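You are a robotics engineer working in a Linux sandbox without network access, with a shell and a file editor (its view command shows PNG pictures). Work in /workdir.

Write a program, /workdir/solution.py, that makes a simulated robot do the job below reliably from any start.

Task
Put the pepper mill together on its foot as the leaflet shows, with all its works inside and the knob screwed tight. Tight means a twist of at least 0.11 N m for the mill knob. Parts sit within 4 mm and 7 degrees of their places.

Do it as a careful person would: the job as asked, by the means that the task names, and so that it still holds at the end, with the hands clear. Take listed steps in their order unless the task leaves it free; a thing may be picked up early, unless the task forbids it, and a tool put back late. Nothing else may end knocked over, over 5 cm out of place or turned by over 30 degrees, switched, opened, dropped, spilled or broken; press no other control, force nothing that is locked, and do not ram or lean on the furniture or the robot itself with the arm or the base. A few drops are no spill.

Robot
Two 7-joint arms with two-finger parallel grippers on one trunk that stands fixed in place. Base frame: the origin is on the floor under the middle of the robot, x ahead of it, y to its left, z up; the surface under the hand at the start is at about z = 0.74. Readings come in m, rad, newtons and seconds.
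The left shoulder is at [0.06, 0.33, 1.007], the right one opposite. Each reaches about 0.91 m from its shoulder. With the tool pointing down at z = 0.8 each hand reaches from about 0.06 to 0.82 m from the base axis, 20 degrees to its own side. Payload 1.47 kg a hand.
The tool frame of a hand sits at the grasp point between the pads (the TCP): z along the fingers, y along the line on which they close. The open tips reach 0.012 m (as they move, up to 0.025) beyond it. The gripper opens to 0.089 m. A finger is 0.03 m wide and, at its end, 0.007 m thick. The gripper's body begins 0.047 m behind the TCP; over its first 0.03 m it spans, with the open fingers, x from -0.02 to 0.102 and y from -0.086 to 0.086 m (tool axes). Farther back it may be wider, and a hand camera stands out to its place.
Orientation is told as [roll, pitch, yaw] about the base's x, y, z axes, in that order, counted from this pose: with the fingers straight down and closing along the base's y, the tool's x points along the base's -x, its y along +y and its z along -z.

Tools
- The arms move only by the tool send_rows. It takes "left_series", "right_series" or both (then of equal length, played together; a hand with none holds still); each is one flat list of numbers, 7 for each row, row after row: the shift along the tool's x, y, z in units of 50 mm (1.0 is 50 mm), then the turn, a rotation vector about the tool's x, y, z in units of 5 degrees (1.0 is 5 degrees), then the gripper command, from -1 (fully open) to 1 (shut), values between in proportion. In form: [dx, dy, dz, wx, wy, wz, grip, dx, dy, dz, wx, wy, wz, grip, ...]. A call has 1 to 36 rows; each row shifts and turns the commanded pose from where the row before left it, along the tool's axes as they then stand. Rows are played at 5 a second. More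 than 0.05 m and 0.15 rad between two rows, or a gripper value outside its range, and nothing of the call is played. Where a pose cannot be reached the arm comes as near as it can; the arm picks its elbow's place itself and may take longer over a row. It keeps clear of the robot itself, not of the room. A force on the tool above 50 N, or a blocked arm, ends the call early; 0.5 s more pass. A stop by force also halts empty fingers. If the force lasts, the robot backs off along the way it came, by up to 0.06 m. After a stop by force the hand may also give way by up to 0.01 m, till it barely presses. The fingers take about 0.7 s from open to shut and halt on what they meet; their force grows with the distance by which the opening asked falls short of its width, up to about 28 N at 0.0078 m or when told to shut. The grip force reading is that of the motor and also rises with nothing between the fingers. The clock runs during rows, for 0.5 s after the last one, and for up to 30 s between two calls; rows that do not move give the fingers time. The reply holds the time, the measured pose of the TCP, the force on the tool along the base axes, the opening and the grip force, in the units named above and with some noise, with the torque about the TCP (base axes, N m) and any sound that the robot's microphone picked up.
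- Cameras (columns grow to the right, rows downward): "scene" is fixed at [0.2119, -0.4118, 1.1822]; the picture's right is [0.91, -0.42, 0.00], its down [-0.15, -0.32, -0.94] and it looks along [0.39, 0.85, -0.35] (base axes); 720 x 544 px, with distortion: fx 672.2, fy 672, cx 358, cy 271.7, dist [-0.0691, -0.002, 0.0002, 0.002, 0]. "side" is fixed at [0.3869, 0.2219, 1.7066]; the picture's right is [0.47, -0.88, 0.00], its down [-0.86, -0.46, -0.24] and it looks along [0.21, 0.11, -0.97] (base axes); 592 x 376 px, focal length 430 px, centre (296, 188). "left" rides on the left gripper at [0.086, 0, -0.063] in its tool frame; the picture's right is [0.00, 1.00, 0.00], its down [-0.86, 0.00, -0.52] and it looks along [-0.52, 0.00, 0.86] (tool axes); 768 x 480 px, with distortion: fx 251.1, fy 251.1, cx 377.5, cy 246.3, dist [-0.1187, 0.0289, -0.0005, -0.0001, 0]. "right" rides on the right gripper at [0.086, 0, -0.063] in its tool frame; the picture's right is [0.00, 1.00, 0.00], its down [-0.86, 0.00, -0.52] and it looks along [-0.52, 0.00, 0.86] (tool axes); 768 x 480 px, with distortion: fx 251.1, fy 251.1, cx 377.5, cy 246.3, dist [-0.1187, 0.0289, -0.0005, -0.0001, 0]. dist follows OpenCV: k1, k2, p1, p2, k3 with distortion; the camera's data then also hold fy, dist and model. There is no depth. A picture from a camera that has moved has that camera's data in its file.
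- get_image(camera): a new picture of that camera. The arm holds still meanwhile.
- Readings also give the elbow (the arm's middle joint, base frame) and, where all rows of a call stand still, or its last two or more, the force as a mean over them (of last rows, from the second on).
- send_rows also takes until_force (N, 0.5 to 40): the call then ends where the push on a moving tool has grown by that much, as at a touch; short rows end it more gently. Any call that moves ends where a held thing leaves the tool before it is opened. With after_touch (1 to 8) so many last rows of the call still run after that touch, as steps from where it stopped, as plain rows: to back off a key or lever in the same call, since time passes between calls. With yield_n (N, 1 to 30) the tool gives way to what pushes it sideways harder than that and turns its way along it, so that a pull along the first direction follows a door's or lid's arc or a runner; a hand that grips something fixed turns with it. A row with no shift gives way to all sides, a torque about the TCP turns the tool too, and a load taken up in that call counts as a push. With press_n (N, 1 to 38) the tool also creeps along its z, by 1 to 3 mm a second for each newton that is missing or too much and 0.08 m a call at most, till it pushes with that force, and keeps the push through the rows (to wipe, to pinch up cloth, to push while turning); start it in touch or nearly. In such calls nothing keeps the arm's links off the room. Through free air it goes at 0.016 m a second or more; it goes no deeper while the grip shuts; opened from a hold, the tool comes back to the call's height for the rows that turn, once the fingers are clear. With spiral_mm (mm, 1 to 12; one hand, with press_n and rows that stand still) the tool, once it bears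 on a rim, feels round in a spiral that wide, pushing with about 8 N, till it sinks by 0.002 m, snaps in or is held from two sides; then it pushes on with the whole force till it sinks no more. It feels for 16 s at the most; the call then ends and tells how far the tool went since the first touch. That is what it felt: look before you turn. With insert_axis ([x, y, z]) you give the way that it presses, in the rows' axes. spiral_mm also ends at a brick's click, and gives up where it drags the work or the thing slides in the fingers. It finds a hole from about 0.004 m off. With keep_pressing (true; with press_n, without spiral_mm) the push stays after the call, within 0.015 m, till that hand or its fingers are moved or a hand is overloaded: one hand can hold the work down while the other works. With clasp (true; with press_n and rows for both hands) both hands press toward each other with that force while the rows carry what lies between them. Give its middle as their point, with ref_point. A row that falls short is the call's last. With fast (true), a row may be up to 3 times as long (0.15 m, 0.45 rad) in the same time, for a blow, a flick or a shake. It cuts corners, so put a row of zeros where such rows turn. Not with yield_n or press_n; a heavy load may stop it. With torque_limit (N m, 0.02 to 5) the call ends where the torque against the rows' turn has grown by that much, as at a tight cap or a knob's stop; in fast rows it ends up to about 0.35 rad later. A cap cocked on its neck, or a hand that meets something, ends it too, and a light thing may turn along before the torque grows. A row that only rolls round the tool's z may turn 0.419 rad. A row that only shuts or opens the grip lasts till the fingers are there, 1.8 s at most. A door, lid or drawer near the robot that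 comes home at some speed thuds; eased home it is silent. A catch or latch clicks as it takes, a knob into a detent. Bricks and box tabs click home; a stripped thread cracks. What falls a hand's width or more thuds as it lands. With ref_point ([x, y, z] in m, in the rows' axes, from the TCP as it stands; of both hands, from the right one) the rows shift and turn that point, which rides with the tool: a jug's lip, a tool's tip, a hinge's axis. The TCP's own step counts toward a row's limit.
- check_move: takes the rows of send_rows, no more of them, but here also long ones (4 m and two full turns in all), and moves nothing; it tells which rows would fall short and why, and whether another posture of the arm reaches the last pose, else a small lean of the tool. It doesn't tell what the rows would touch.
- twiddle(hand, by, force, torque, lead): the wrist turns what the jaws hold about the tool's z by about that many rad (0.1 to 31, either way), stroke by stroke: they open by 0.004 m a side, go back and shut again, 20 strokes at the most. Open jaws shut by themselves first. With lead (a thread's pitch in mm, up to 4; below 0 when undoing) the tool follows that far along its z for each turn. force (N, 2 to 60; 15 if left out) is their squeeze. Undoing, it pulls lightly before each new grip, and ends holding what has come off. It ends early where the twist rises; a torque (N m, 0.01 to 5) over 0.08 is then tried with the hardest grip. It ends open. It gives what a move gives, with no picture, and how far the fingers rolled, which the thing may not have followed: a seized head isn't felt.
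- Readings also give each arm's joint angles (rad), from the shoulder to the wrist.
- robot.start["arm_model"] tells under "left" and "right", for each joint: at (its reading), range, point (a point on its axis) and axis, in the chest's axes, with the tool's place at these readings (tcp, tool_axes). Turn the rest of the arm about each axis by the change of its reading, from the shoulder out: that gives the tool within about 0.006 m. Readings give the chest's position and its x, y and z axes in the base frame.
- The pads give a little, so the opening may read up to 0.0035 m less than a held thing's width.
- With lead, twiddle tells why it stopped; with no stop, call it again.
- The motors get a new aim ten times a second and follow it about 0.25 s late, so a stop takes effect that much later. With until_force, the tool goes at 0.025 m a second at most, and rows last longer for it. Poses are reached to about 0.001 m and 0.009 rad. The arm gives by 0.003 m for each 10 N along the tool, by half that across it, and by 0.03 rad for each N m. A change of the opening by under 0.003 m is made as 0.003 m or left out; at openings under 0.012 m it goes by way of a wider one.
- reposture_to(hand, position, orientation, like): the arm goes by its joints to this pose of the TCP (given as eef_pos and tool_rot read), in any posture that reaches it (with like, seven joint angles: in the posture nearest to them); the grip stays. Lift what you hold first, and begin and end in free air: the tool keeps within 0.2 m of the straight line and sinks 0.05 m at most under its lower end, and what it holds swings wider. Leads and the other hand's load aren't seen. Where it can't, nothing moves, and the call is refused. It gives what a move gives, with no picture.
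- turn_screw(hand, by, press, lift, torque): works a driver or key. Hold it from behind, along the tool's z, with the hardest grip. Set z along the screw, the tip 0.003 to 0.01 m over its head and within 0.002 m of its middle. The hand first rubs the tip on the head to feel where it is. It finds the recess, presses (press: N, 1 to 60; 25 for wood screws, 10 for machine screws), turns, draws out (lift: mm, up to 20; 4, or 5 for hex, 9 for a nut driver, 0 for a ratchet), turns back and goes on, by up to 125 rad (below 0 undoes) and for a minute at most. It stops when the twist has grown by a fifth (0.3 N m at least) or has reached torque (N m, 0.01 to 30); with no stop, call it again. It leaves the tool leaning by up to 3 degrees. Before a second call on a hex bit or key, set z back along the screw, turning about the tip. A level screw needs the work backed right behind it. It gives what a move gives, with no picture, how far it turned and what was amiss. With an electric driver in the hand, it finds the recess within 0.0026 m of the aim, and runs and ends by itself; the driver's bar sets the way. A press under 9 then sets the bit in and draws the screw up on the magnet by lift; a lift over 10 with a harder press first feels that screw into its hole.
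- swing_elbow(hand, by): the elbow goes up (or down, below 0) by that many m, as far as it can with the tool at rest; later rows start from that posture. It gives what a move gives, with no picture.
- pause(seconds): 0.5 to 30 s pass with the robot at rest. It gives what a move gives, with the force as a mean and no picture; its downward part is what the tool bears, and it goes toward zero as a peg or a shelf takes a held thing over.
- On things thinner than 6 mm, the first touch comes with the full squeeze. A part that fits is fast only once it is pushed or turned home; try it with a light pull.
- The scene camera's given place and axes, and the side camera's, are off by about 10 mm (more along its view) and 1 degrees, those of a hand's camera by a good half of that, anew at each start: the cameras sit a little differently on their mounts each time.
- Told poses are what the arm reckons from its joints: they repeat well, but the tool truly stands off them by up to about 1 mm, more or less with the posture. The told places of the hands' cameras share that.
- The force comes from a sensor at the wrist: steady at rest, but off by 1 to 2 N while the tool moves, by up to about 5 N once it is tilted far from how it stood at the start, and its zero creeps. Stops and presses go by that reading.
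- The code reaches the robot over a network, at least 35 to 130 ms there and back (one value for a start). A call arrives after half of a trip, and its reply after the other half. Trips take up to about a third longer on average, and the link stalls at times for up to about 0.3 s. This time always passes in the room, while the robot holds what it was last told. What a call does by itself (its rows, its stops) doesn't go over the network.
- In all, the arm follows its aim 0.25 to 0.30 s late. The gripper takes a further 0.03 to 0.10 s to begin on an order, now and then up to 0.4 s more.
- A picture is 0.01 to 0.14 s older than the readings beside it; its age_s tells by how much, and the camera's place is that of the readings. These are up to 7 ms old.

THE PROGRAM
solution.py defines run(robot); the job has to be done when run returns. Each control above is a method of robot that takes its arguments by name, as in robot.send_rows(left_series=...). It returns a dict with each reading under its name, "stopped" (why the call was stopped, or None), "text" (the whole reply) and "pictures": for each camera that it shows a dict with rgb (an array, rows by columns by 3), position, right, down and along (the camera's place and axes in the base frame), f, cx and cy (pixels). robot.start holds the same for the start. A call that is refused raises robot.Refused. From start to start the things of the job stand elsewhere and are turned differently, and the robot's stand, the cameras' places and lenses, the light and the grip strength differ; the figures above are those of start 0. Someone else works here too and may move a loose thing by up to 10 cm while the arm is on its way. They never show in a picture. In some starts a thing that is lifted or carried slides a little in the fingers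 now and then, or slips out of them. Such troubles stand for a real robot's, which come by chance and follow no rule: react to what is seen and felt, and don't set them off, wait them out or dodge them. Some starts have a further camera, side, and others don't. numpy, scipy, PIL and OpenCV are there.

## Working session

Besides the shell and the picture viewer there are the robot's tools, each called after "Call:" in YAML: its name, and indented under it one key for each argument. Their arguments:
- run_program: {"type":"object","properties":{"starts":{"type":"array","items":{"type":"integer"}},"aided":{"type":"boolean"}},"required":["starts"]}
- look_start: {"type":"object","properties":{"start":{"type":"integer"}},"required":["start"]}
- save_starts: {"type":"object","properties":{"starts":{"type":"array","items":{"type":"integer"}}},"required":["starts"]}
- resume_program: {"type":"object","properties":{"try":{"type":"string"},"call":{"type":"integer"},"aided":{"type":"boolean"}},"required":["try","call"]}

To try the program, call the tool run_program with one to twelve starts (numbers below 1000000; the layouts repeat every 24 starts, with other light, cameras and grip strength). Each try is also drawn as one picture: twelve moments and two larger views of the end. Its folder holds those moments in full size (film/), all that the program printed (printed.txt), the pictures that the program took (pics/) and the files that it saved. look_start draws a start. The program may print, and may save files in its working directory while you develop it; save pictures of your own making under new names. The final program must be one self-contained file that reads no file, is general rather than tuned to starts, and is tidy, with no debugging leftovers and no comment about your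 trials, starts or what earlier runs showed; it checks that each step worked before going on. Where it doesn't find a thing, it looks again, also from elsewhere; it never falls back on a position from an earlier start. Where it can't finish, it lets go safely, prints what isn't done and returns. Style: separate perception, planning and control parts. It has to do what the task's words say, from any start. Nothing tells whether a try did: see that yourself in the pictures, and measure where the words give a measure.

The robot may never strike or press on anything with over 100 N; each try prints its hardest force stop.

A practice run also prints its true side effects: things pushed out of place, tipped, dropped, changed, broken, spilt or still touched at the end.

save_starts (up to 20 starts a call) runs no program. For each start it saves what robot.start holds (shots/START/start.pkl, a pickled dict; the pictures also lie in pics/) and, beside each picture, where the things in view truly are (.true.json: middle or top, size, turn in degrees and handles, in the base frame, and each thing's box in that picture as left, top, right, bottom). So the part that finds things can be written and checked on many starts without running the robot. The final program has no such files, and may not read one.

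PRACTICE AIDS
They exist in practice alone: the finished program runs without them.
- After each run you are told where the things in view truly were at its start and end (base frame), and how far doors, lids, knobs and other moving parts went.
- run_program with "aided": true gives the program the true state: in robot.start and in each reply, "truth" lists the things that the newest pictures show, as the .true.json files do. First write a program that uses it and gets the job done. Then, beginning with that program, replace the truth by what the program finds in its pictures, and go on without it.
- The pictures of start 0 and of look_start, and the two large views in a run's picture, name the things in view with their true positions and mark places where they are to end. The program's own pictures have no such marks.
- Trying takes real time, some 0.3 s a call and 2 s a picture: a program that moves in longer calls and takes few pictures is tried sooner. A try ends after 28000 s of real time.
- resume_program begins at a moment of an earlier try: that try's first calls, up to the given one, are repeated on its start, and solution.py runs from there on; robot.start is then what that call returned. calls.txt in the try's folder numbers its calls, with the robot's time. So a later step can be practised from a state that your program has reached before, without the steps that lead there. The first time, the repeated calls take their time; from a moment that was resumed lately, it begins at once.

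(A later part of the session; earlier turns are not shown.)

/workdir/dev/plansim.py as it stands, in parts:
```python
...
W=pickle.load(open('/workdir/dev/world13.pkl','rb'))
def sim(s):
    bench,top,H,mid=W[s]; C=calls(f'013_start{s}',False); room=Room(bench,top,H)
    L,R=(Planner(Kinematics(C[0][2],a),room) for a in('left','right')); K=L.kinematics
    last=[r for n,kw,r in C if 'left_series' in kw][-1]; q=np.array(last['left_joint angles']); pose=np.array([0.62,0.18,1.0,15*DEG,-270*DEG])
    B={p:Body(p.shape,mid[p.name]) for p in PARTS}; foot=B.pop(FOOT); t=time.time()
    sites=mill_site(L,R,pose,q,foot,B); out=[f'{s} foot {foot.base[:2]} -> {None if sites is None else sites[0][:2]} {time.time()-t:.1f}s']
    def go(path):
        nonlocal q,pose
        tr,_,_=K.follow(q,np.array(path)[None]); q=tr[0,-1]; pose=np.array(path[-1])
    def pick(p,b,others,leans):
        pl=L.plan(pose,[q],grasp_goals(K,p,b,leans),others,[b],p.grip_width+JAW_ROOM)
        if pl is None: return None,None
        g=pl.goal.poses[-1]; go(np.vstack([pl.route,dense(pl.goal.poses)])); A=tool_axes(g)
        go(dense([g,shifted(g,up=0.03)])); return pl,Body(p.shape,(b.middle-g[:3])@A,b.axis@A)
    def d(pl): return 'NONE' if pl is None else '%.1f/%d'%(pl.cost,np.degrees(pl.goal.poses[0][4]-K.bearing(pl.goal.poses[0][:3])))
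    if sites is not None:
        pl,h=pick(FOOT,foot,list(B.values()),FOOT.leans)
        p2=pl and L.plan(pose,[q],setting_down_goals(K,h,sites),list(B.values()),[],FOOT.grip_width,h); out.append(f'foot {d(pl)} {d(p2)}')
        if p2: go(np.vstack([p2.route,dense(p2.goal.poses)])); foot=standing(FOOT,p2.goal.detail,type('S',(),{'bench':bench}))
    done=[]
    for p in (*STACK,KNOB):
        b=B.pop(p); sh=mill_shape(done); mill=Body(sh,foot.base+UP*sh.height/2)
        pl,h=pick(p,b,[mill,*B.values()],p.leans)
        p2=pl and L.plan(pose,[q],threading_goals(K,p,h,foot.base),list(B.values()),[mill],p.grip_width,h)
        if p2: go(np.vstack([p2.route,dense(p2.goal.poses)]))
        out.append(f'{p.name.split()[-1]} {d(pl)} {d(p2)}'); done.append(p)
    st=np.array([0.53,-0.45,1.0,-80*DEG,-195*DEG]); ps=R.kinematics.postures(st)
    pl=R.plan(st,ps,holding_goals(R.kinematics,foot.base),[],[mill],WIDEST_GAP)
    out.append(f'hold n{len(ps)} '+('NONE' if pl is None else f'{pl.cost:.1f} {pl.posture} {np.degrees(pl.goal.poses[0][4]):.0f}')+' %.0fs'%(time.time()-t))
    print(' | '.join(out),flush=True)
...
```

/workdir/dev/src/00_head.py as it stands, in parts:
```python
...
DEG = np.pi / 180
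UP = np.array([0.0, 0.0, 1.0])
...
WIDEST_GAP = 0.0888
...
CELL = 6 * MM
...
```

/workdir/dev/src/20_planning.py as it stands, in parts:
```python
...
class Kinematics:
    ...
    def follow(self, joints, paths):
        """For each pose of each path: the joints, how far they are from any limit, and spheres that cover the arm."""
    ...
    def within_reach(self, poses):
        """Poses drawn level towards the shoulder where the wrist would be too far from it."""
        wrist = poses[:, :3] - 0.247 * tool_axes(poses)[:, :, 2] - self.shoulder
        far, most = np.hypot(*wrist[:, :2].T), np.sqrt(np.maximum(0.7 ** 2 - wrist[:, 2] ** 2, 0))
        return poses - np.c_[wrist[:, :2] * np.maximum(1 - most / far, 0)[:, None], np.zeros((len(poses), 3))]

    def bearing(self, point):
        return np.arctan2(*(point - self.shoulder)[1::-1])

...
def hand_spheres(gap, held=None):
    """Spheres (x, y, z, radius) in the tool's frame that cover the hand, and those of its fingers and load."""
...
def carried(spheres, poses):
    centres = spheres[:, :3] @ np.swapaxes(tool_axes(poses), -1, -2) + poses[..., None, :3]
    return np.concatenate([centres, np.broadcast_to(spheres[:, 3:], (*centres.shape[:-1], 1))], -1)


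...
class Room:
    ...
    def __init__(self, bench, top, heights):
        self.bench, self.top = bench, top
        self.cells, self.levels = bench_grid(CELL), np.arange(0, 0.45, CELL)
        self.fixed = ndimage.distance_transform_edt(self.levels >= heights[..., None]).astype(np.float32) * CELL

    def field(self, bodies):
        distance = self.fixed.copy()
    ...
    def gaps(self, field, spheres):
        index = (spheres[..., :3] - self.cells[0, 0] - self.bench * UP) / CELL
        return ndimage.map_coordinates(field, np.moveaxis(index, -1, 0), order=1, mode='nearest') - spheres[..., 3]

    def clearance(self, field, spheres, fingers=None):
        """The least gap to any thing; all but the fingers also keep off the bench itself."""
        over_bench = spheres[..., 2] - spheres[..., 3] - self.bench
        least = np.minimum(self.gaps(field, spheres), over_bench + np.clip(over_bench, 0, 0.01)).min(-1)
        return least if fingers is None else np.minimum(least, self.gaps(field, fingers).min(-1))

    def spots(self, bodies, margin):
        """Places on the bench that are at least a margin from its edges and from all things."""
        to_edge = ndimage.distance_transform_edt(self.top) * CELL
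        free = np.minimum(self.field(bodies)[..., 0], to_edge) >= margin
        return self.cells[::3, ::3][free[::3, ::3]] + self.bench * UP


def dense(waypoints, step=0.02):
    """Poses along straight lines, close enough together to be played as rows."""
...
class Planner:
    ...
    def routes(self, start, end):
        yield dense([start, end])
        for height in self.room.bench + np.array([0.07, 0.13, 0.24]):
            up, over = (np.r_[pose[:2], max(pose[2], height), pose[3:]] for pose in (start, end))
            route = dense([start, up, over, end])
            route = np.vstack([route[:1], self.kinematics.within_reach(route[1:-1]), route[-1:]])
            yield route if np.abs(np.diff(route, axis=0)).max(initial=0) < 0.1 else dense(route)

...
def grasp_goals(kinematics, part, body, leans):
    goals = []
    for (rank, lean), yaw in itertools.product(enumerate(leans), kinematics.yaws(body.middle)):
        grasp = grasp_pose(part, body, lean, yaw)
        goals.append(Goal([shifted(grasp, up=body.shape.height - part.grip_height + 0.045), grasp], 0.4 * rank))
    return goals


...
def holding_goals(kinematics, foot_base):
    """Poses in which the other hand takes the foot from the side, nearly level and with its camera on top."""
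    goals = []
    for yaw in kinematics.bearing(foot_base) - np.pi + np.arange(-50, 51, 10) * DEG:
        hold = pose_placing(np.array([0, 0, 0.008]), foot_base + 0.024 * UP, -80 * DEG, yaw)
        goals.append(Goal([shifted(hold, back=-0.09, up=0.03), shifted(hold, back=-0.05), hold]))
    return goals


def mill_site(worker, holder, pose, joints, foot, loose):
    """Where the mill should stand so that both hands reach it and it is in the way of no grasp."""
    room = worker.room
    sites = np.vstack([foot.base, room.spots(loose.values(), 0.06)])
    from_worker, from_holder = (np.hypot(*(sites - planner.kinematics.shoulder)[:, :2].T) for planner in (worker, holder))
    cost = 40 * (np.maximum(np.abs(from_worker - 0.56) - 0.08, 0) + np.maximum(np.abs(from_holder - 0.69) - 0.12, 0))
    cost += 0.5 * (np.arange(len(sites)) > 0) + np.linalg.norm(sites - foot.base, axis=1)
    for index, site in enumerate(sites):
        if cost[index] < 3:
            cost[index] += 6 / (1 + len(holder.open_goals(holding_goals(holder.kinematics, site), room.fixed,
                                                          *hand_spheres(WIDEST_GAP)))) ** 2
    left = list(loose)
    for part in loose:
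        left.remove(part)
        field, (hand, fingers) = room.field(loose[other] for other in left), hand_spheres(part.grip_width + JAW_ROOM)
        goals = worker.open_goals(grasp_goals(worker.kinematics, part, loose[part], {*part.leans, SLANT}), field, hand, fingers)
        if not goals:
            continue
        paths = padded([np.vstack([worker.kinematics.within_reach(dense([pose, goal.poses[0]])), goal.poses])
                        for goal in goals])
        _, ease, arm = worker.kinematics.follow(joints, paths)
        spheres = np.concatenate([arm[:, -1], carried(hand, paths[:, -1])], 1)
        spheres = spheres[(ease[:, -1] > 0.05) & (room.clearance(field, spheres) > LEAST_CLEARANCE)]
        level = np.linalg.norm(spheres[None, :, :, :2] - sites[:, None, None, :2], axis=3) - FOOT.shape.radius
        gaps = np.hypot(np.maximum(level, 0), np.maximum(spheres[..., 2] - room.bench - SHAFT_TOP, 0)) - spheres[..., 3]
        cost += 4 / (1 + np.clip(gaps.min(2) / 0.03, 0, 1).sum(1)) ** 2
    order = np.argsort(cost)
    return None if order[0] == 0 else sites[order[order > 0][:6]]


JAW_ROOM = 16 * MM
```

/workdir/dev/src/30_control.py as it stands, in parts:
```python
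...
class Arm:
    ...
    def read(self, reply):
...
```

View /tmp/o.png

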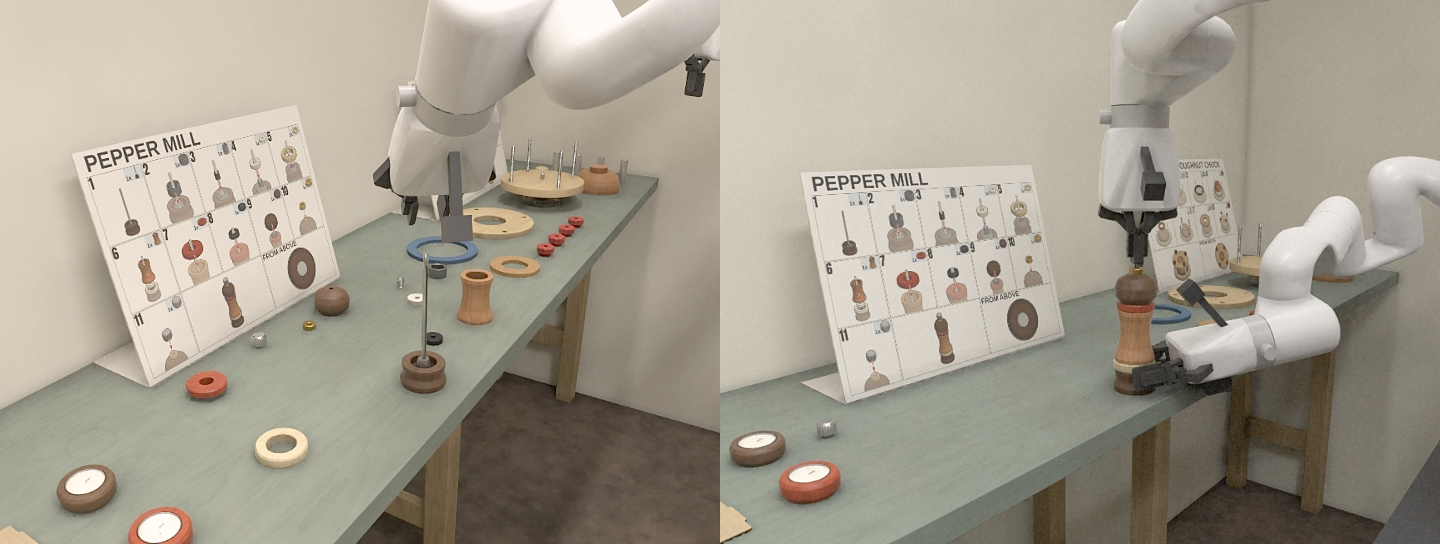

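```bash
cd /workdir; python3 - <<'EOF'
s=open('dev/src/20_planning.py').read()
s=s.replace('''        self.fixed = ndimage.distance_transform_edt(self.levels >= heights[..., None]).astype(np.float32) * CELL
''','''        self.fixed = ndimage.distance_transform_edt(self.levels >= heights[..., None]).astype(np.float32) * CELL
        self.before_edge = np.maximum(ndimage.distance_transform_edt(~top & (heights == 0)) - 0.5, 0) * CELL
''')
s=s.replace('''        over_bench = spheres[..., 2] - spheres[..., 3] - self.bench
        least = np.minimum(self.gaps(field, spheres), over_bench + np.clip(over_bench, 0, 0.01)).min(-1)
''','''        index = np.moveaxis(spheres[..., :2] - self.cells[0, 0, :2], -1, 0) / CELL
        before_edge = ndimage.map_coordinates(self.before_edge, index, order=1, mode='nearest')
        to_bench = np.hypot(before_edge, np.maximum(spheres[..., 2] - self.bench, 0)) - spheres[..., 3]
        least = np.minimum(self.gaps(field, spheres), to_bench + np.clip(to_bench, 0, 0.01)).min(-1)
''')
s=s.replace('''    def spots(self, bodies, margin):
        """Places on the bench that are at least a margin from its edges and from all things."""
        to_edge = ndimage.distance_transform_edt(self.top) * CELL
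        free = np.minimum(self.field(bodies)[..., 0], to_edge) >= margin
        return self.cells[::3, ::3][free[::3, ::3]] + self.bench * UP
''','''    def spots(self, bodies, to_things, to_edge):
        """Places on the bench at least so far from all things and from its edge, and how much room each has."""
        space = self.field(bodies)[..., 0]
        free = (space >= to_things) & (ndimage.distance_transform_edt(self.top) * CELL >= to_edge)
        free[:, 1::2] = False
        return self.cells[free] + self.bench * UP, space[free]
''')
s=s.replace("np.arange(-50, 51, 10) * DEG","np.arange(-50, 31, 8) * DEG")
a=s.index("    sites = np.vstack([foot.base"); b=s.index("    left = list(loose)")
s=s[:a]+'''    sites = np.vstack([foot.base, room.spots(loose.values(), 0.05, 0.052)[0]])
    from_worker, from_holder = (np.hypot(*(sites - arm.kinematics.shoulder)[:, :2].T) for arm in (worker, holder))
    cost = 0.5 * (np.arange(len(sites)) > 0) + np.linalg.norm(sites - foot.base, axis=1)
    cost[(np.abs(from_worker - 0.53) > 0.11) | (np.abs(from_holder - 0.66) > 0.13)] = np.inf
    hand, _ = hand_spheres(WIDEST_GAP)
    for index in np.flatnonzero(cost < np.inf):
        holds = np.array([goal.poses[-1] for goal in holding_goals(holder.kinematics, sites[index])])
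        ways = np.clip(room.clearance(room.fixed, carried(hand, holds)) / 0.012, 0, 1).sum()
        cost[index] += 8 / ways ** 2 if ways > 2 else np.inf
'''+s[b:]
s=s.replace('''    return None if order[0] == 0 else sites[order[order > 0][:6]]''','''    return sites[order[cost[order] < np.inf][:6]]''')
open('dev/src/20_planning.py','w').write(s)
s=open('dev/plansim.py').read()
s=s.replace("sites=mill_site(L,R,pose,q,foot,B);","sites=mill_site(L,R,pose,q,foot,B); sites=None if np.allclose(sites[0],foot.base) else sites;")
s=s.replace("        if pl is None: return None,None\n","""        if pl is None:
            if os.environ.get('DBG'): diag(L,pose,q,grasp_goals(K,p,b,leans),others,p.grip_width+JAW_ROOM)
            return None,None
""")
s=s.replace("def sim(s):","""def diag(L,pose,q,goals,others,gap):
    room=L.room; K=L.kinematics; f=room.field(others); hand,fing=hand_spheres(gap)
    for g in goals:
        p=np.array(g.poses); ex=np.abs(K.within_reach(p)-p).max()
        if ex>0.05: continue
        path=np.vstack([list(L.routes(pose,p[0]))[-1],dense(g.poses)])[None]; tr,e,arm=K.follow(q,path)
        gh=room.gaps(f,carried(hand,p[-1])); ga=room.gaps(f,arm[0,-1])
        print('   ',round(np.degrees(p[0,3])),round(np.degrees(p[0,4]-K.bearing(p[0,:3]))),'ex %.3f hand %.3f(%d) fing %.3f arm %.3f(%d) ease %.2f end %.2f'%(ex,gh.min(),gh.argmin(),room.gaps(f,carried(fing,p[-1])).min(),ga.min(),ga.argmin(),e.min(),e[0,-1]),tr[0,-1])
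def sim(s):""")
open('dev/plansim.py','w').write(s)
EOF
python3 dev/plansim.py; DBG=1 python3 dev/plansim.py 3 | head -20
```

```text
0 foot [0.51 0.34] -> [ 0.52 -0.04] 1.4s | foot 0.1/-224 0.2/-194 | burr 0.9/-304 0.5/-334 | spring 0.4/-354 0.4/-344 | guide 0.8/-125 0.6/-107 | band 0.4/-25 0.5/-66 | barrel 0.5/-145 1.2/-155 | collar 1.5/-105 0.7/-126 | disc 0.1/-135 0.5/-135 | head 0.3/-85 0.4/-85 | spacer 0.4/-135 0.5/-125 | knob 0.2/-145 0.5/-125 | hold n16 1.3 [ 0.87  0.31 -1.18  2.82 -0.08 -1.22  0.31] -148 9s
3 foot [0.62 0.53] -> [0.52 0.18] 1.4s | foot 0.2/-263 0.2/-165 | burr 0.5/-55 0.5/-116 | spring 1.0/-55 0.5/-107 | guide NONE NONE | band 0.1/-95 0.5/-106 | barrel 0.3/-55 0.5/-106 | collar 0.1/-75 0.5/-97 | disc 0.2/-95 0.5/-125 | head 0.1/-175 0.3/-175 | spacer 1.0/-55 0.5/-114 | knob 0.2/-55 0.5/-35 | hold n19 1.3 [ 0.87  0.32 -1.18  2.83 -0.08 -1.22  0.31] -151 8s
4 foot [0.62 0.5 ] -> [0.52 0.13] 1.4s | foot 0.2/-244 0.3/-224 | burr 0.5/-284 0.5/-293 | spring 0.6/-294 0.4/-262 | guide 0.4/-294 0.6/-282 | band 0.3/-304 0.5/-313 | barrel 0.2/-284 0.4/-263 | collar 0.5/-244 0.5/-273 | disc 0.3/-204 0.4/-214 | head 0.2/-315 0.4/-165 | spacer 1.0/-55 0.4/-66 | knob 0.2/-35 0.6/-35 | hold n17 1.3 [ 0.88  0.32 -1.19  2.83 -0.09 -1.22  0.32] -161 9s
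5 foot [0.58 0.42] -> [0.53 0.3 ] 1.2s | foot 0.1/-234 0.1/-194 | burr 1.0/-284 0.4/-292 | spring 0.9/-354 0.4/-313 | guide 0.5/-314 0.5/-282 | band 0.4/-324 0.6/-283 | barrel 0.1/-284 0.5/-243 | collar 0.3/-344 0.5/-313 | disc 0.2/-265 0.5/-315 | head 0.2/-275 0.3/-275 | spacer 1.1/-85 0.4/-87 | knob NONE NONE | hold n17 1.6 [ 0.86  0.31 -1.17  2.83 -0.08 -1.22  0.3 ] -145 9s
6 foot [0.61 0.29] -> [0.53 0.3 ] 1.5s | foot 0.1/-244 0.1/-224 | burr 0.3/-145 0.4/-136 | spring 0.2/-55 0.4/-146 | guide 0.5/-95 0.5/-126 | band 0.6/-85 0.5/-116 | barrel 0.3/-65 0.6/-66 | collar 0.0/-75 0.4/-46 | disc 0.5/-74 0.5/-45 | head 0.4/-35 0.4/-95 | spacer 0.4/-45 0.5/-45 | knob 0.2/-95 0.5/-45 | hold n18 1.6 [-2.2   0.98  1.85  2.72 -2.84  0.76  2.01] -153 9s
7 foot [0.62 0.12] -> [0.52 0.18] 1.4s | foot 0.1/-273 0.1/-253 | burr 0.3/-274 0.5/-292 | spring 2.6/-274 0.8/-262 | guide 0.6/-264 0.5/-292 | band 0.3/-304 0.5/-323 | barrel 0.3/-314 0.5/-282 | collar 0.5/-324 0.5/-293 | disc 1.1/-324 0.5/-292 | head 0.5/-135 0.4/-85 | spacer 0.3/-55 0.5/-55 | knob NONE NONE | hold n18 1.3 [ 0.85  0.3  -1.15  2.83 -0.07 -1.22  0.29] -151 9s
8 foot [0.69 0.23] -> [0.53 0.13] 1.5s | foot 0.1/-274 0.2/-224 | burr 0.3/-284 0.5/-282 | spring 0.1/-284 0.3/-262 | guide 4.2/-304 1.0/-252 | band 2.3/-334 0.6/-283 | barrel 0.3/-294 0.5/-273 | collar 0.4/-254 0.5/-86 | disc 0.1/-65 0.5/-35 | head 0.8/-65 0.5/-75 | spacer 0.9/-55 0.4/-66 | knob NONE NONE | hold n16 1.2 [-2.2   0.98  1.85  2.72 -2.84  0.76  2.  ] -162 9s
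9 foot [0.68 0.12] -> [0.52 0.01] 1.3s | foot 0.1/-274 0.2/-253 | burr 2.0/-284 0.7/-323 | spring 0.5/-324 0.4/-303 | guide 2.9/-274 0.5/-273 | band 0.5/-314 0.8/-106 | barrel 0.1/-75 0.5/-106 | collar 2.3/-65 0.5/-76 | disc 0.4/-105 0.5/-105 | head 0.2/-25 0.4/-65 | spacer 6.1/-344 1.0/-253 | knob 0.3/-195 0.6/-105 | hold n19 1.2 [ 0.88  0.33 -1.2   2.83 -0.09 -1.22  0.33] -178 8s
10 foot [0.7  0.11] -> [ 0.52 -0.04] 1.5s | foot 0.1/-284 0.2/-253 | burr 0.4/-304 0.6/-283 | spring 0.4/-324 0.5/-303 | guide 0.4/-314 0.6/-273 | band 0.5/-314 0.7/-283 | barrel 0.2/-314 0.8/-323 | collar 0.7/-284 0.7/-303 | disc 0.4/-245 0.5/-195 | head 0.3/-115 0.4/-65 | spacer 0.5/-45 0.5/-75 | knob NONE NONE | hold n19 1.1 [-2.23  0.89  1.89  2.71 -2.86  0.73  2.11] -170 9s
11 foot [0.52 0.3 ] -> None 1.3s | burr 0.2/-324 0.5/-333 | spring 0.4/-314 0.4/-303 | guide NONE NONE | band 0.3/-304 0.5/-354 | barrel 0.3/-304 0.6/-213 | collar 0.3/-324 0.5/-282 | disc 0.2/-265 0.5/-305 | head 0.1/-255 0.3/-285 | spacer 0.8/-314 0.4/-292 | knob 1.0/-345 0.6/-275 | hold n17 1.6 [-2.33 -0.28  2.03  2.83 -0.07 -1.22  0.27] -144 8s
12 foot [0.74 0.14] -> [0.52 0.08] 1.7s | foot 0.1/-294 0.2/-224 | burr 1.7/-334 0.6/-313 | spring 0.4/-294 0.4/-313 | guide NONE NONE | band 0.3/-304 0.8/-66 | barrel 1.9/-125 1.8/-136 | collar 1.6/-65 0.5/-106 | disc 0.2/-65 0.6/-115 | head 0.2/-35 0.4/-75 | spacer 0.3/-35 0.5/-45 | knob 0.2/-35 0.6/-35 | hold n17 NONE 10s
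13 foot [0.68 0.5 ] -> [0.53 0.3 ] 1.1s | foot 0.2/-304 0.1/-283 | burr 0.2/-284 0.5/-272 | spring 1.1/-274 0.4/-242 | guide 0.3/-264 0.5/-233 | band 0.3/-264 0.5/-243 | barrel 0.2/-314 0.5/-282 | collar 0.1/-264 0.4/-313 | disc 1.0/-224 0.4/-223 | head 0.2/-305 0.3/-275 | spacer 2.5/-25 0.6/-87 | knob 0.4/-55 0.5/-45 | hold n16 1.6 [ 0.87  0.31 -1.18  2.83 -0.08 -1.22  0.31] -145 9s
    38 -5 ex 0.000 hand -0.003(16) fing 0.031 arm 0.010(1) ease -5.58 end -0.25 [ 0.33  0.93  0.12  1.55 -0.07  0.    3.05]
    38 -15 ex 0.000 hand 0.000(2) fing 0.030 arm 0.003(1) ease -0.19 end -0.19 [ 0.15  0.97  0.34  1.53 -0.09  0.06  2.78]
    38 -25 ex 0.000 hand -0.011(13) fing 0.029 arm 0.006(1) ease -0.09 end -0.09 [ 0.03  1.01  0.49  1.49 -0.03  0.16  2.48]
    38 -35 ex 0.000 hand -0.018(13) fing 0.029 arm 0.017(1) ease 0.05 end 0.05 [-0.05  1.07  0.59  1.41 -0.    0.3   2.24]
    38 -45 ex 0.000 hand -0.017(12) fing 0.030 arm 0.028(2) ease 0.22 end 0.22 [-0.09  1.13  0.65  1.3  -0.    0.47  2.04]
    38 -55 ex 0.000 hand -0.011(12) fing 0.032 arm 0.028(2) ease 0.41 end 0.41 [-0.09  1.2   0.7   1.15 -0.02  0.66  1.88]
    38 -65 ex 0.002 hand 0.000(0) fing 0.031 arm 0.027(2) ease 0.36 end 0.36 [-0.05  1.3   0.73  0.91 -0.05  0.9   1.74]
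    38 -75 ex 0.028 hand -0.003(14) fing 0.030 arm 0.015(2) ease -0.69 end -0.67 [ 0.12  1.51  0.73  0.4  -0.07  1.25  1.59]
    38 -275 ex 0.045 hand -0.018(12) fing 0.034 arm 0.010(2) ease -47.44 end -15.21 [ 0.64  1.78 -0.18 -0.05 -0.46  1.61 -1.48]
    38 -285 ex 0.023 hand -0.009(12) fing 0.031 arm 0.016(2) ease -2.24 end -1.03 [ 0.6   1.46  0.15  0.38 -0.84  1.33 -1.43]
    38 -295 ex 0.002 hand -0.009(14) fing 0.030 arm 0.022(2) ease -2.24 end 0.30 [ 0.48  1.22  0.28  0.85 -1.04  1.12 -1.38]
    38 -305 ex 0.000 hand -0.007(14) fing 0.030 arm 0.031(2) ease -2.23 end 0.53 [ 0.42  1.11  0.29  1.08 -1.12  0.94 -1.42]
    38 -315 ex 0.000 hand -0.004(14) fing 0.031 arm 0.042(2) ease -2.24 end 0.53 [ 0.35  1.04  0.31  1.22 -1.2   0.78 -1.49]
    38 -325 ex 0.000 hand 0.001(14) fing 0.033 arm 0.053(2) ease -2.25 end 0.37 [ 0.3   1.    0.31  1.31 -1.26  0.62 -1.58]
    38 -335 ex 0.000 hand -0.000(16) fing 0.031 arm 0.030(8) ease -2.25 end 0.23 [ 0.24  0.98  0.31  1.37 -1.3   0.48 -1.71]
    38 -345 ex 0.000 hand -0.005(16) fing 0.030 arm 0.008(8) ease -2.26 end 0.09 [ 0.19  0.97  0.32  1.4  -1.29  0.34 -1.88]
    38 -355 ex 0.000 hand -0.005(16) fing 0.031 arm -0.009(8) ease -2.21 end -0.03 [ 0.12  0.99  0.35  1.42 -1.23  0.22 -2.13]
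3 foot [0.62 0.53] -> [0.52 0.18] 1.5s | foot 0.2/-263 0.2/-165 | burr 0.5/-55 0.5/-116 | spring 1.0/-55 0.5/-107 | guide NONE NONE | band 0.1/-95 0.5/-106 | barrel 0.3/-55 0.5/-106 | collar 0.1/-75 0.5/-97 | disc 0.2/-95 0.5/-125 | head 0.1/-175 0.3/-175 | spacer 1.0/-55 0.5/-114 | knob 0.2/-55 0.5/-35 | hold n19 1.3 [ 0.87  0.32 -1.18  2.83 -0.08 -1.22  0.31] -151 9s
```

```bash
cd /workdir; ls; ls dev dev/src; wc -l dev/src/*.py; cat dev/src/00_head.py dev/src/05_parts.py
```

```text
dev
pics
runs
shots
solution.py
start0
dev:
cal0.py
cal1.pkl
cal1.py
cal13.pkl
core0.py
fitprof.py
found13.pkl
kin0.py
ld.py
lib0.py
m1.png
ov.py
plansim.py
prof.py
rec.py
s1.py
src
u.py
world13.pkl

dev/src:
00_head.py
05_parts.py
10_perception.py
20_planning.py
30_control.py
  164 dev/src/00_head.py
   57 dev/src/05_parts.py
  330 dev/src/10_perception.py
  326 dev/src/20_planning.py
   61 dev/src/30_control.py
  938 total
"""Puts a pepper mill together on its foot and screws the knob tight.

The left hand looks, fetches the parts and threads them on the shaft. The right hand holds the foot
while the knob is turned. Lengths are in metres and angles in radians, in the base frame.

A pose is (x, y, z, lean, yaw) of a TCP whose jaws close level. With a lean of 0 the fingers point
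down; above 0 they point along the yaw with the camera underneath, below 0 against it with the
camera on top. The yaw is never wrapped, because the wrist cannot turn for ever.
"""
import itertools
from dataclasses import dataclass
from functools import cached_property

import cv2
import numpy as np
from scipy import ndimage
from scipy.optimize import least_squares, linear_sum_assignment
from scipy.spatial.transform import Rotation

MM = 1e-3
DEG = np.pi / 180
UP = np.array([0.0, 0.0, 1.0])
TOOL_DOWN = np.diag([-1.0, 1.0, -1.0])
WIDEST_GAP = 0.0888
FINGER_HALF_WIDTH = 0.015
BENCH_SPAN = ((0.35, 1.05), (-0.4, 0.9))
CELL = 6 * MM


class Trouble(Exception):
    """A step did not work out."""


# ======================================================================================
# Geometry
# ======================================================================================

def unit(vectors):
    return vectors / np.maximum(np.linalg.norm(vectors, axis=-1, keepdims=True), 1e-12)


def turn(rotation_vector):
    return Rotation.from_rotvec(rotation_vector).as_matrix()


def wrapped(angle):
    return (angle + np.pi) % (2 * np.pi) - np.pi


def heading(yaw):
    return np.stack([np.cos(yaw), np.sin(yaw), np.zeros_like(yaw)], -1)


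def tool_axes(poses):
    """The tool's x, y and z as the columns of a matrix, for one pose or many."""
    lean, ahead = poses[..., 3:4], heading(poses[..., 4])
    return np.stack([-np.cos(lean) * ahead - np.sin(lean) * UP, heading(poses[..., 4] + np.pi / 2),
                     np.sin(lean) * ahead - np.cos(lean) * UP], -1)


def pose_placing(tool_point, point, lean, yaw):
    """The pose that brings a point of the tool to a point of the room."""
    pose = np.array([0.0, 0.0, 0.0, lean, yaw])
    pose[:3] = point - tool_axes(pose) @ tool_point
    return pose


def shifted(pose, shift=(0.0, 0.0, 0.0), up=0.0, back=0.0):
    """A pose moved without turning; back is level and towards the camera's side of the hand."""
    return pose + np.r_[np.asarray(shift) + up * UP - back * heading(pose[4]), 0.0, 0.0]


def fingertip(gap):
    """How far the fingers reach beyond the TCP at an opening; they swing on a parallel linkage."""
    return np.sqrt(0.055 ** 2 - (gap / 2 - 0.0089) ** 2) - 0.030


class Lathe:
    """A turned shape: closed (radius, height) profiles, each listed counter-clockwise."""

    def __init__(self, *profiles):
        self.profiles = [np.asarray(profile, float) for profile in profiles]
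        self.start = np.vstack(self.profiles)
        self.end = np.vstack([np.roll(profile, -1, 0) for profile in self.profiles])
        before = np.vstack([np.roll(profile, 1, 0) for profile in self.profiles])
        self.normal = unit((self.end - self.start)[:, ::-1] * [1, -1])
        self.normal_before = unit((self.start - before)[:, ::-1] * [1, -1])
        self.radius, self.height = self.start.max(0)

    @cached_property
    def surface(self):
        """Points spread evenly over the surface, and their normals."""
        index = np.arange(600)
        area = np.linalg.norm(self.end - self.start, axis=1) * (self.start + self.end)[:, 0]
        segment = np.searchsorted(np.cumsum(area) / area.sum(), (index + 0.5) / len(index))
        share, outward = (0.15 + 0.7 * (index * 0.7549 % 1))[:, None], heading(index * 2.39996)
        place = self.start[segment] * (1 - share) + self.end[segment] * share
        return [pair[:, :1] * outward + pair[:, 1:] * UP for pair in (place, self.normal[segment])]

    def contour(self, eye, spacing):
        """Points and tangents of the outlines and creases that face an eye, in the shape's frame."""
        far, bearing = np.hypot(*eye[:2]), np.arctan2(eye[1], eye[0])
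        points, tangents = [np.zeros((0, 3))], [np.zeros((0, 3))]
        for start, end, normal, before in zip(self.start, self.end, self.normal, self.normal_before):
            if start[0] > 0:
                count = int(np.clip(2 * np.pi * start[0] / spacing, 16, 96))
                angles = (np.arange(count) + 0.5) * 2 * np.pi / count
                sight = np.stack([far * np.cos(angles) - start[0], np.full(count, eye[2] - start[1])], 1)
                front, front_before = sight @ normal > 0, sight @ before > 0
                angles = angles[(front != front_before) | (front & (normal @ before < 0.5))] + bearing
                points.append(start[0] * heading(angles) + start[1] * UP)
                tangents.append(heading(angles + np.pi / 2))
            grazing = normal @ start - normal[1] * eye[2]
            if start[0] + end[0] > 0 and abs(grazing) < abs(normal[0]) * far:
                count = max(1, round(np.linalg.norm(end - start) / spacing))
                line = start + (end - start) * ((np.arange(count) + 0.5) / count)[:, None]
                for angle in bearing + np.array([-1, 1]) * np.arccos(grazing / (normal[0] * far)):
                    plane = np.array([heading(angle), UP])
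                    points.append(line @ plane)
                    tangents.append(np.tile(unit(end - start) @ plane, (count, 1)))
        return np.vstack(points), np.vstack(tangents)

    def hits(self, points, ways, skip):
        """How far each ray goes, beyond skip, until it meets the shape; inf for a miss."""
        (outward, upward), level = self.normal.T, (self.normal * self.start).sum(1)
        (x, y, z), (dx, dy, dz) = points.T[:, :, None], ways.T[:, :, None]
        rest, fall, span = level - upward * z, -upward * dz, self.end - self.start
        a = outward ** 2 * (dx * dx + dy * dy) - fall ** 2
        b = outward ** 2 * (x * dx + y * dy) - rest * fall
        c = outward ** 2 * (x * x + y * y) - rest ** 2
        nearest = np.full(a.shape, np.inf)
        with np.errstate(all='ignore'):
            root = np.where(outward == 0, 0, np.sqrt(b * b - a * c))
            for length in ((-b - root) / a, (-b + root) / a):
                radius = np.hypot(x + length * dx, y + length * dy) - self.start[:, 0]
                height = z + length * dz - self.start[:, 1]
                share = (radius * span[:, 0] + height * span[:, 1]) / (span ** 2).sum(1)
                met = (np.abs(share - 0.5) <= 0.5) & (np.abs(radius * outward + height * upward) < 1e-6)
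                nearest = np.where(met & (length > skip) & (length < nearest), length, nearest)
        return nearest.min(1)


class Body:
    """A turned shape somewhere in the room, given by its middle and the direction of its axis."""

    def __init__(self, shape, middle, axis=UP):
        self.shape, self.middle, self.axis = shape, np.array(middle, float), unit(np.array(axis, float))
        self.base = self.middle - self.axis * shape.height / 2
        across = unit(np.cross(np.eye(3)[np.argmin(np.abs(self.axis))], self.axis))
        self.axes = np.stack([across, np.cross(self.axis, across), self.axis], 1)

    def moved(self, twist):
        """Shifted by the first three numbers and turned about its middle by the last three."""
        return Body(self.shape, self.middle + twist[:3], turn(twist[3:]) @ self.axis)

    def hides(self, points, eye):
        sight = eye - points
        length, ways = np.linalg.norm(sight, axis=1), unit(sight)
        hidden = (np.linalg.norm(np.cross(self.middle - points, ways), axis=1)
                  < np.hypot(self.shape.radius, self.shape.height / 2))
        hidden[hidden] = self.shape.hits((points[hidden] - self.base) @ self.axes, ways[hidden] @ self.axes,
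                                         skip=1.5 * MM) < length[hidden]
        return hidden


# ======================================================================================
# The mill's parts
# ======================================================================================

@dataclass(frozen=True, eq=False)
class Part:
    name: str
    shape: Lathe
    colour: tuple  # logarithm of its red, green and blue over the bench's
    seat: float  # height of its underside over the bench in the finished mill
    grip_height: float  # where the fingers end, over its underside
    grip_width: float
    leans: tuple  # of the hand, such that it keeps clear of the shaft down to the seat
    reversible: bool = False


def profile(*corners):
    return Lathe(np.array(corners) * MM)


def ring(bore, outside, height):
    return profile((bore, 0), (outside, 0), (outside, height), (bore, height))


SLANT = 38 * DEG
FOOT = Part('foot', profile((0, 0), (27.2, 0), (28.8, 3), (29, 9), (25, 17), (26.5, 23), (27.2, 30), (17, 30), (17, 20),
                            (10, 20), (7, 34), (2.7, 34), (2.7, 175), (0, 175)),
            (-0.42, -0.65, -0.70), 0, 135 * MM, 5.5 * MM, (SLANT,))
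STACK = (
    Part('ring burr', ring(11.7, 15.7, 18), (-0.50, -0.52, -0.48), 20 * MM, 11 * MM, 31.8 * MM, (SLANT,), True),
    Part('spring', ring(4.2, 6.2, 16), (-0.06, -0.11, -0.04), 34 * MM, 6 * MM, 13.7 * MM, (SLANT,), True),
    Part('shaft guide', ring(3.3, 15.3, 9), (0.58, 0.50, 0.54), 50 * MM, 1.5 * MM, 30.7 * MM, (SLANT,), True),
    Part('maple band', ring(16.5, 28.1, 12), (0.45, 0.29, 0.16), 30 * MM, 2 * MM, 56.2 * MM, (SLANT,), True),
    Part('barrel', profile((16.3, 0), (26.9, 0), (27.5, 4), (25.4, 10.6), (21.7, 22.6), (20.2, 36), (20.6, 50),
                           (23.5, 63.6), (23.9, 70), (16.3, 70)),
         (-0.14, -0.55, -0.78), 42 * MM, 45 * MM, 47.4 * MM, (SLANT,)),
    Part('collar', profile((9, 0), (15.3, 0), (15.3, 6), (25.1, 6), (25.1, 16), (9, 16)),
         (0.19, -0.56, -0.68), 106 * MM, 7.5 * MM, 50.3 * MM, (SLANT,)),
    Part('drive disc', ring(4.3, 13.8, 8), (-0.74, -0.79, -0.69), 122 * MM, 1.5 * MM, 28.1 * MM, (0, SLANT), True),
    Part('head', profile((15, 0), (21.5, 0), (27, 8), (28.2, 18), (25.8, 27.5), (21.4, 33.2), (12, 38), (3.5, 38),
                         (3.5, 9), (15, 9)),
         (-0.28, -0.57, -0.68), 122 * MM, 6 * MM, 56.2 * MM, (0, SLANT)),
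    Part('brass spacer', ring(3.3, 9.8, 8), (0.22, 0.02, -0.45), 160 * MM, 1.5 * MM, 20 * MM, (0, SLANT), True),
)
KNOB = Part('knob', profile((0, 0), (9.4, 0), (10.8, 3), (10.5, 15.7), (8.3, 19.5), (0, 19.5)),
            (0.04, 0.01, 0.04), 168 * MM, 4 * MM, 21.8 * MM, (0,))
PARTS = (FOOT, *STACK, KNOB)
SHAFT_TOP = FOOT.shape.height
THREAD_PITCH = 1 * MM
LEAST_TWIST, AIMED_TWIST = 0.11, 0.15


def mill_shape(parts):
    """The foot with these parts on their seats."""
    return Lathe(*(part.shape.profiles[0] + [0, part.seat] for part in (FOOT, *parts)))
```

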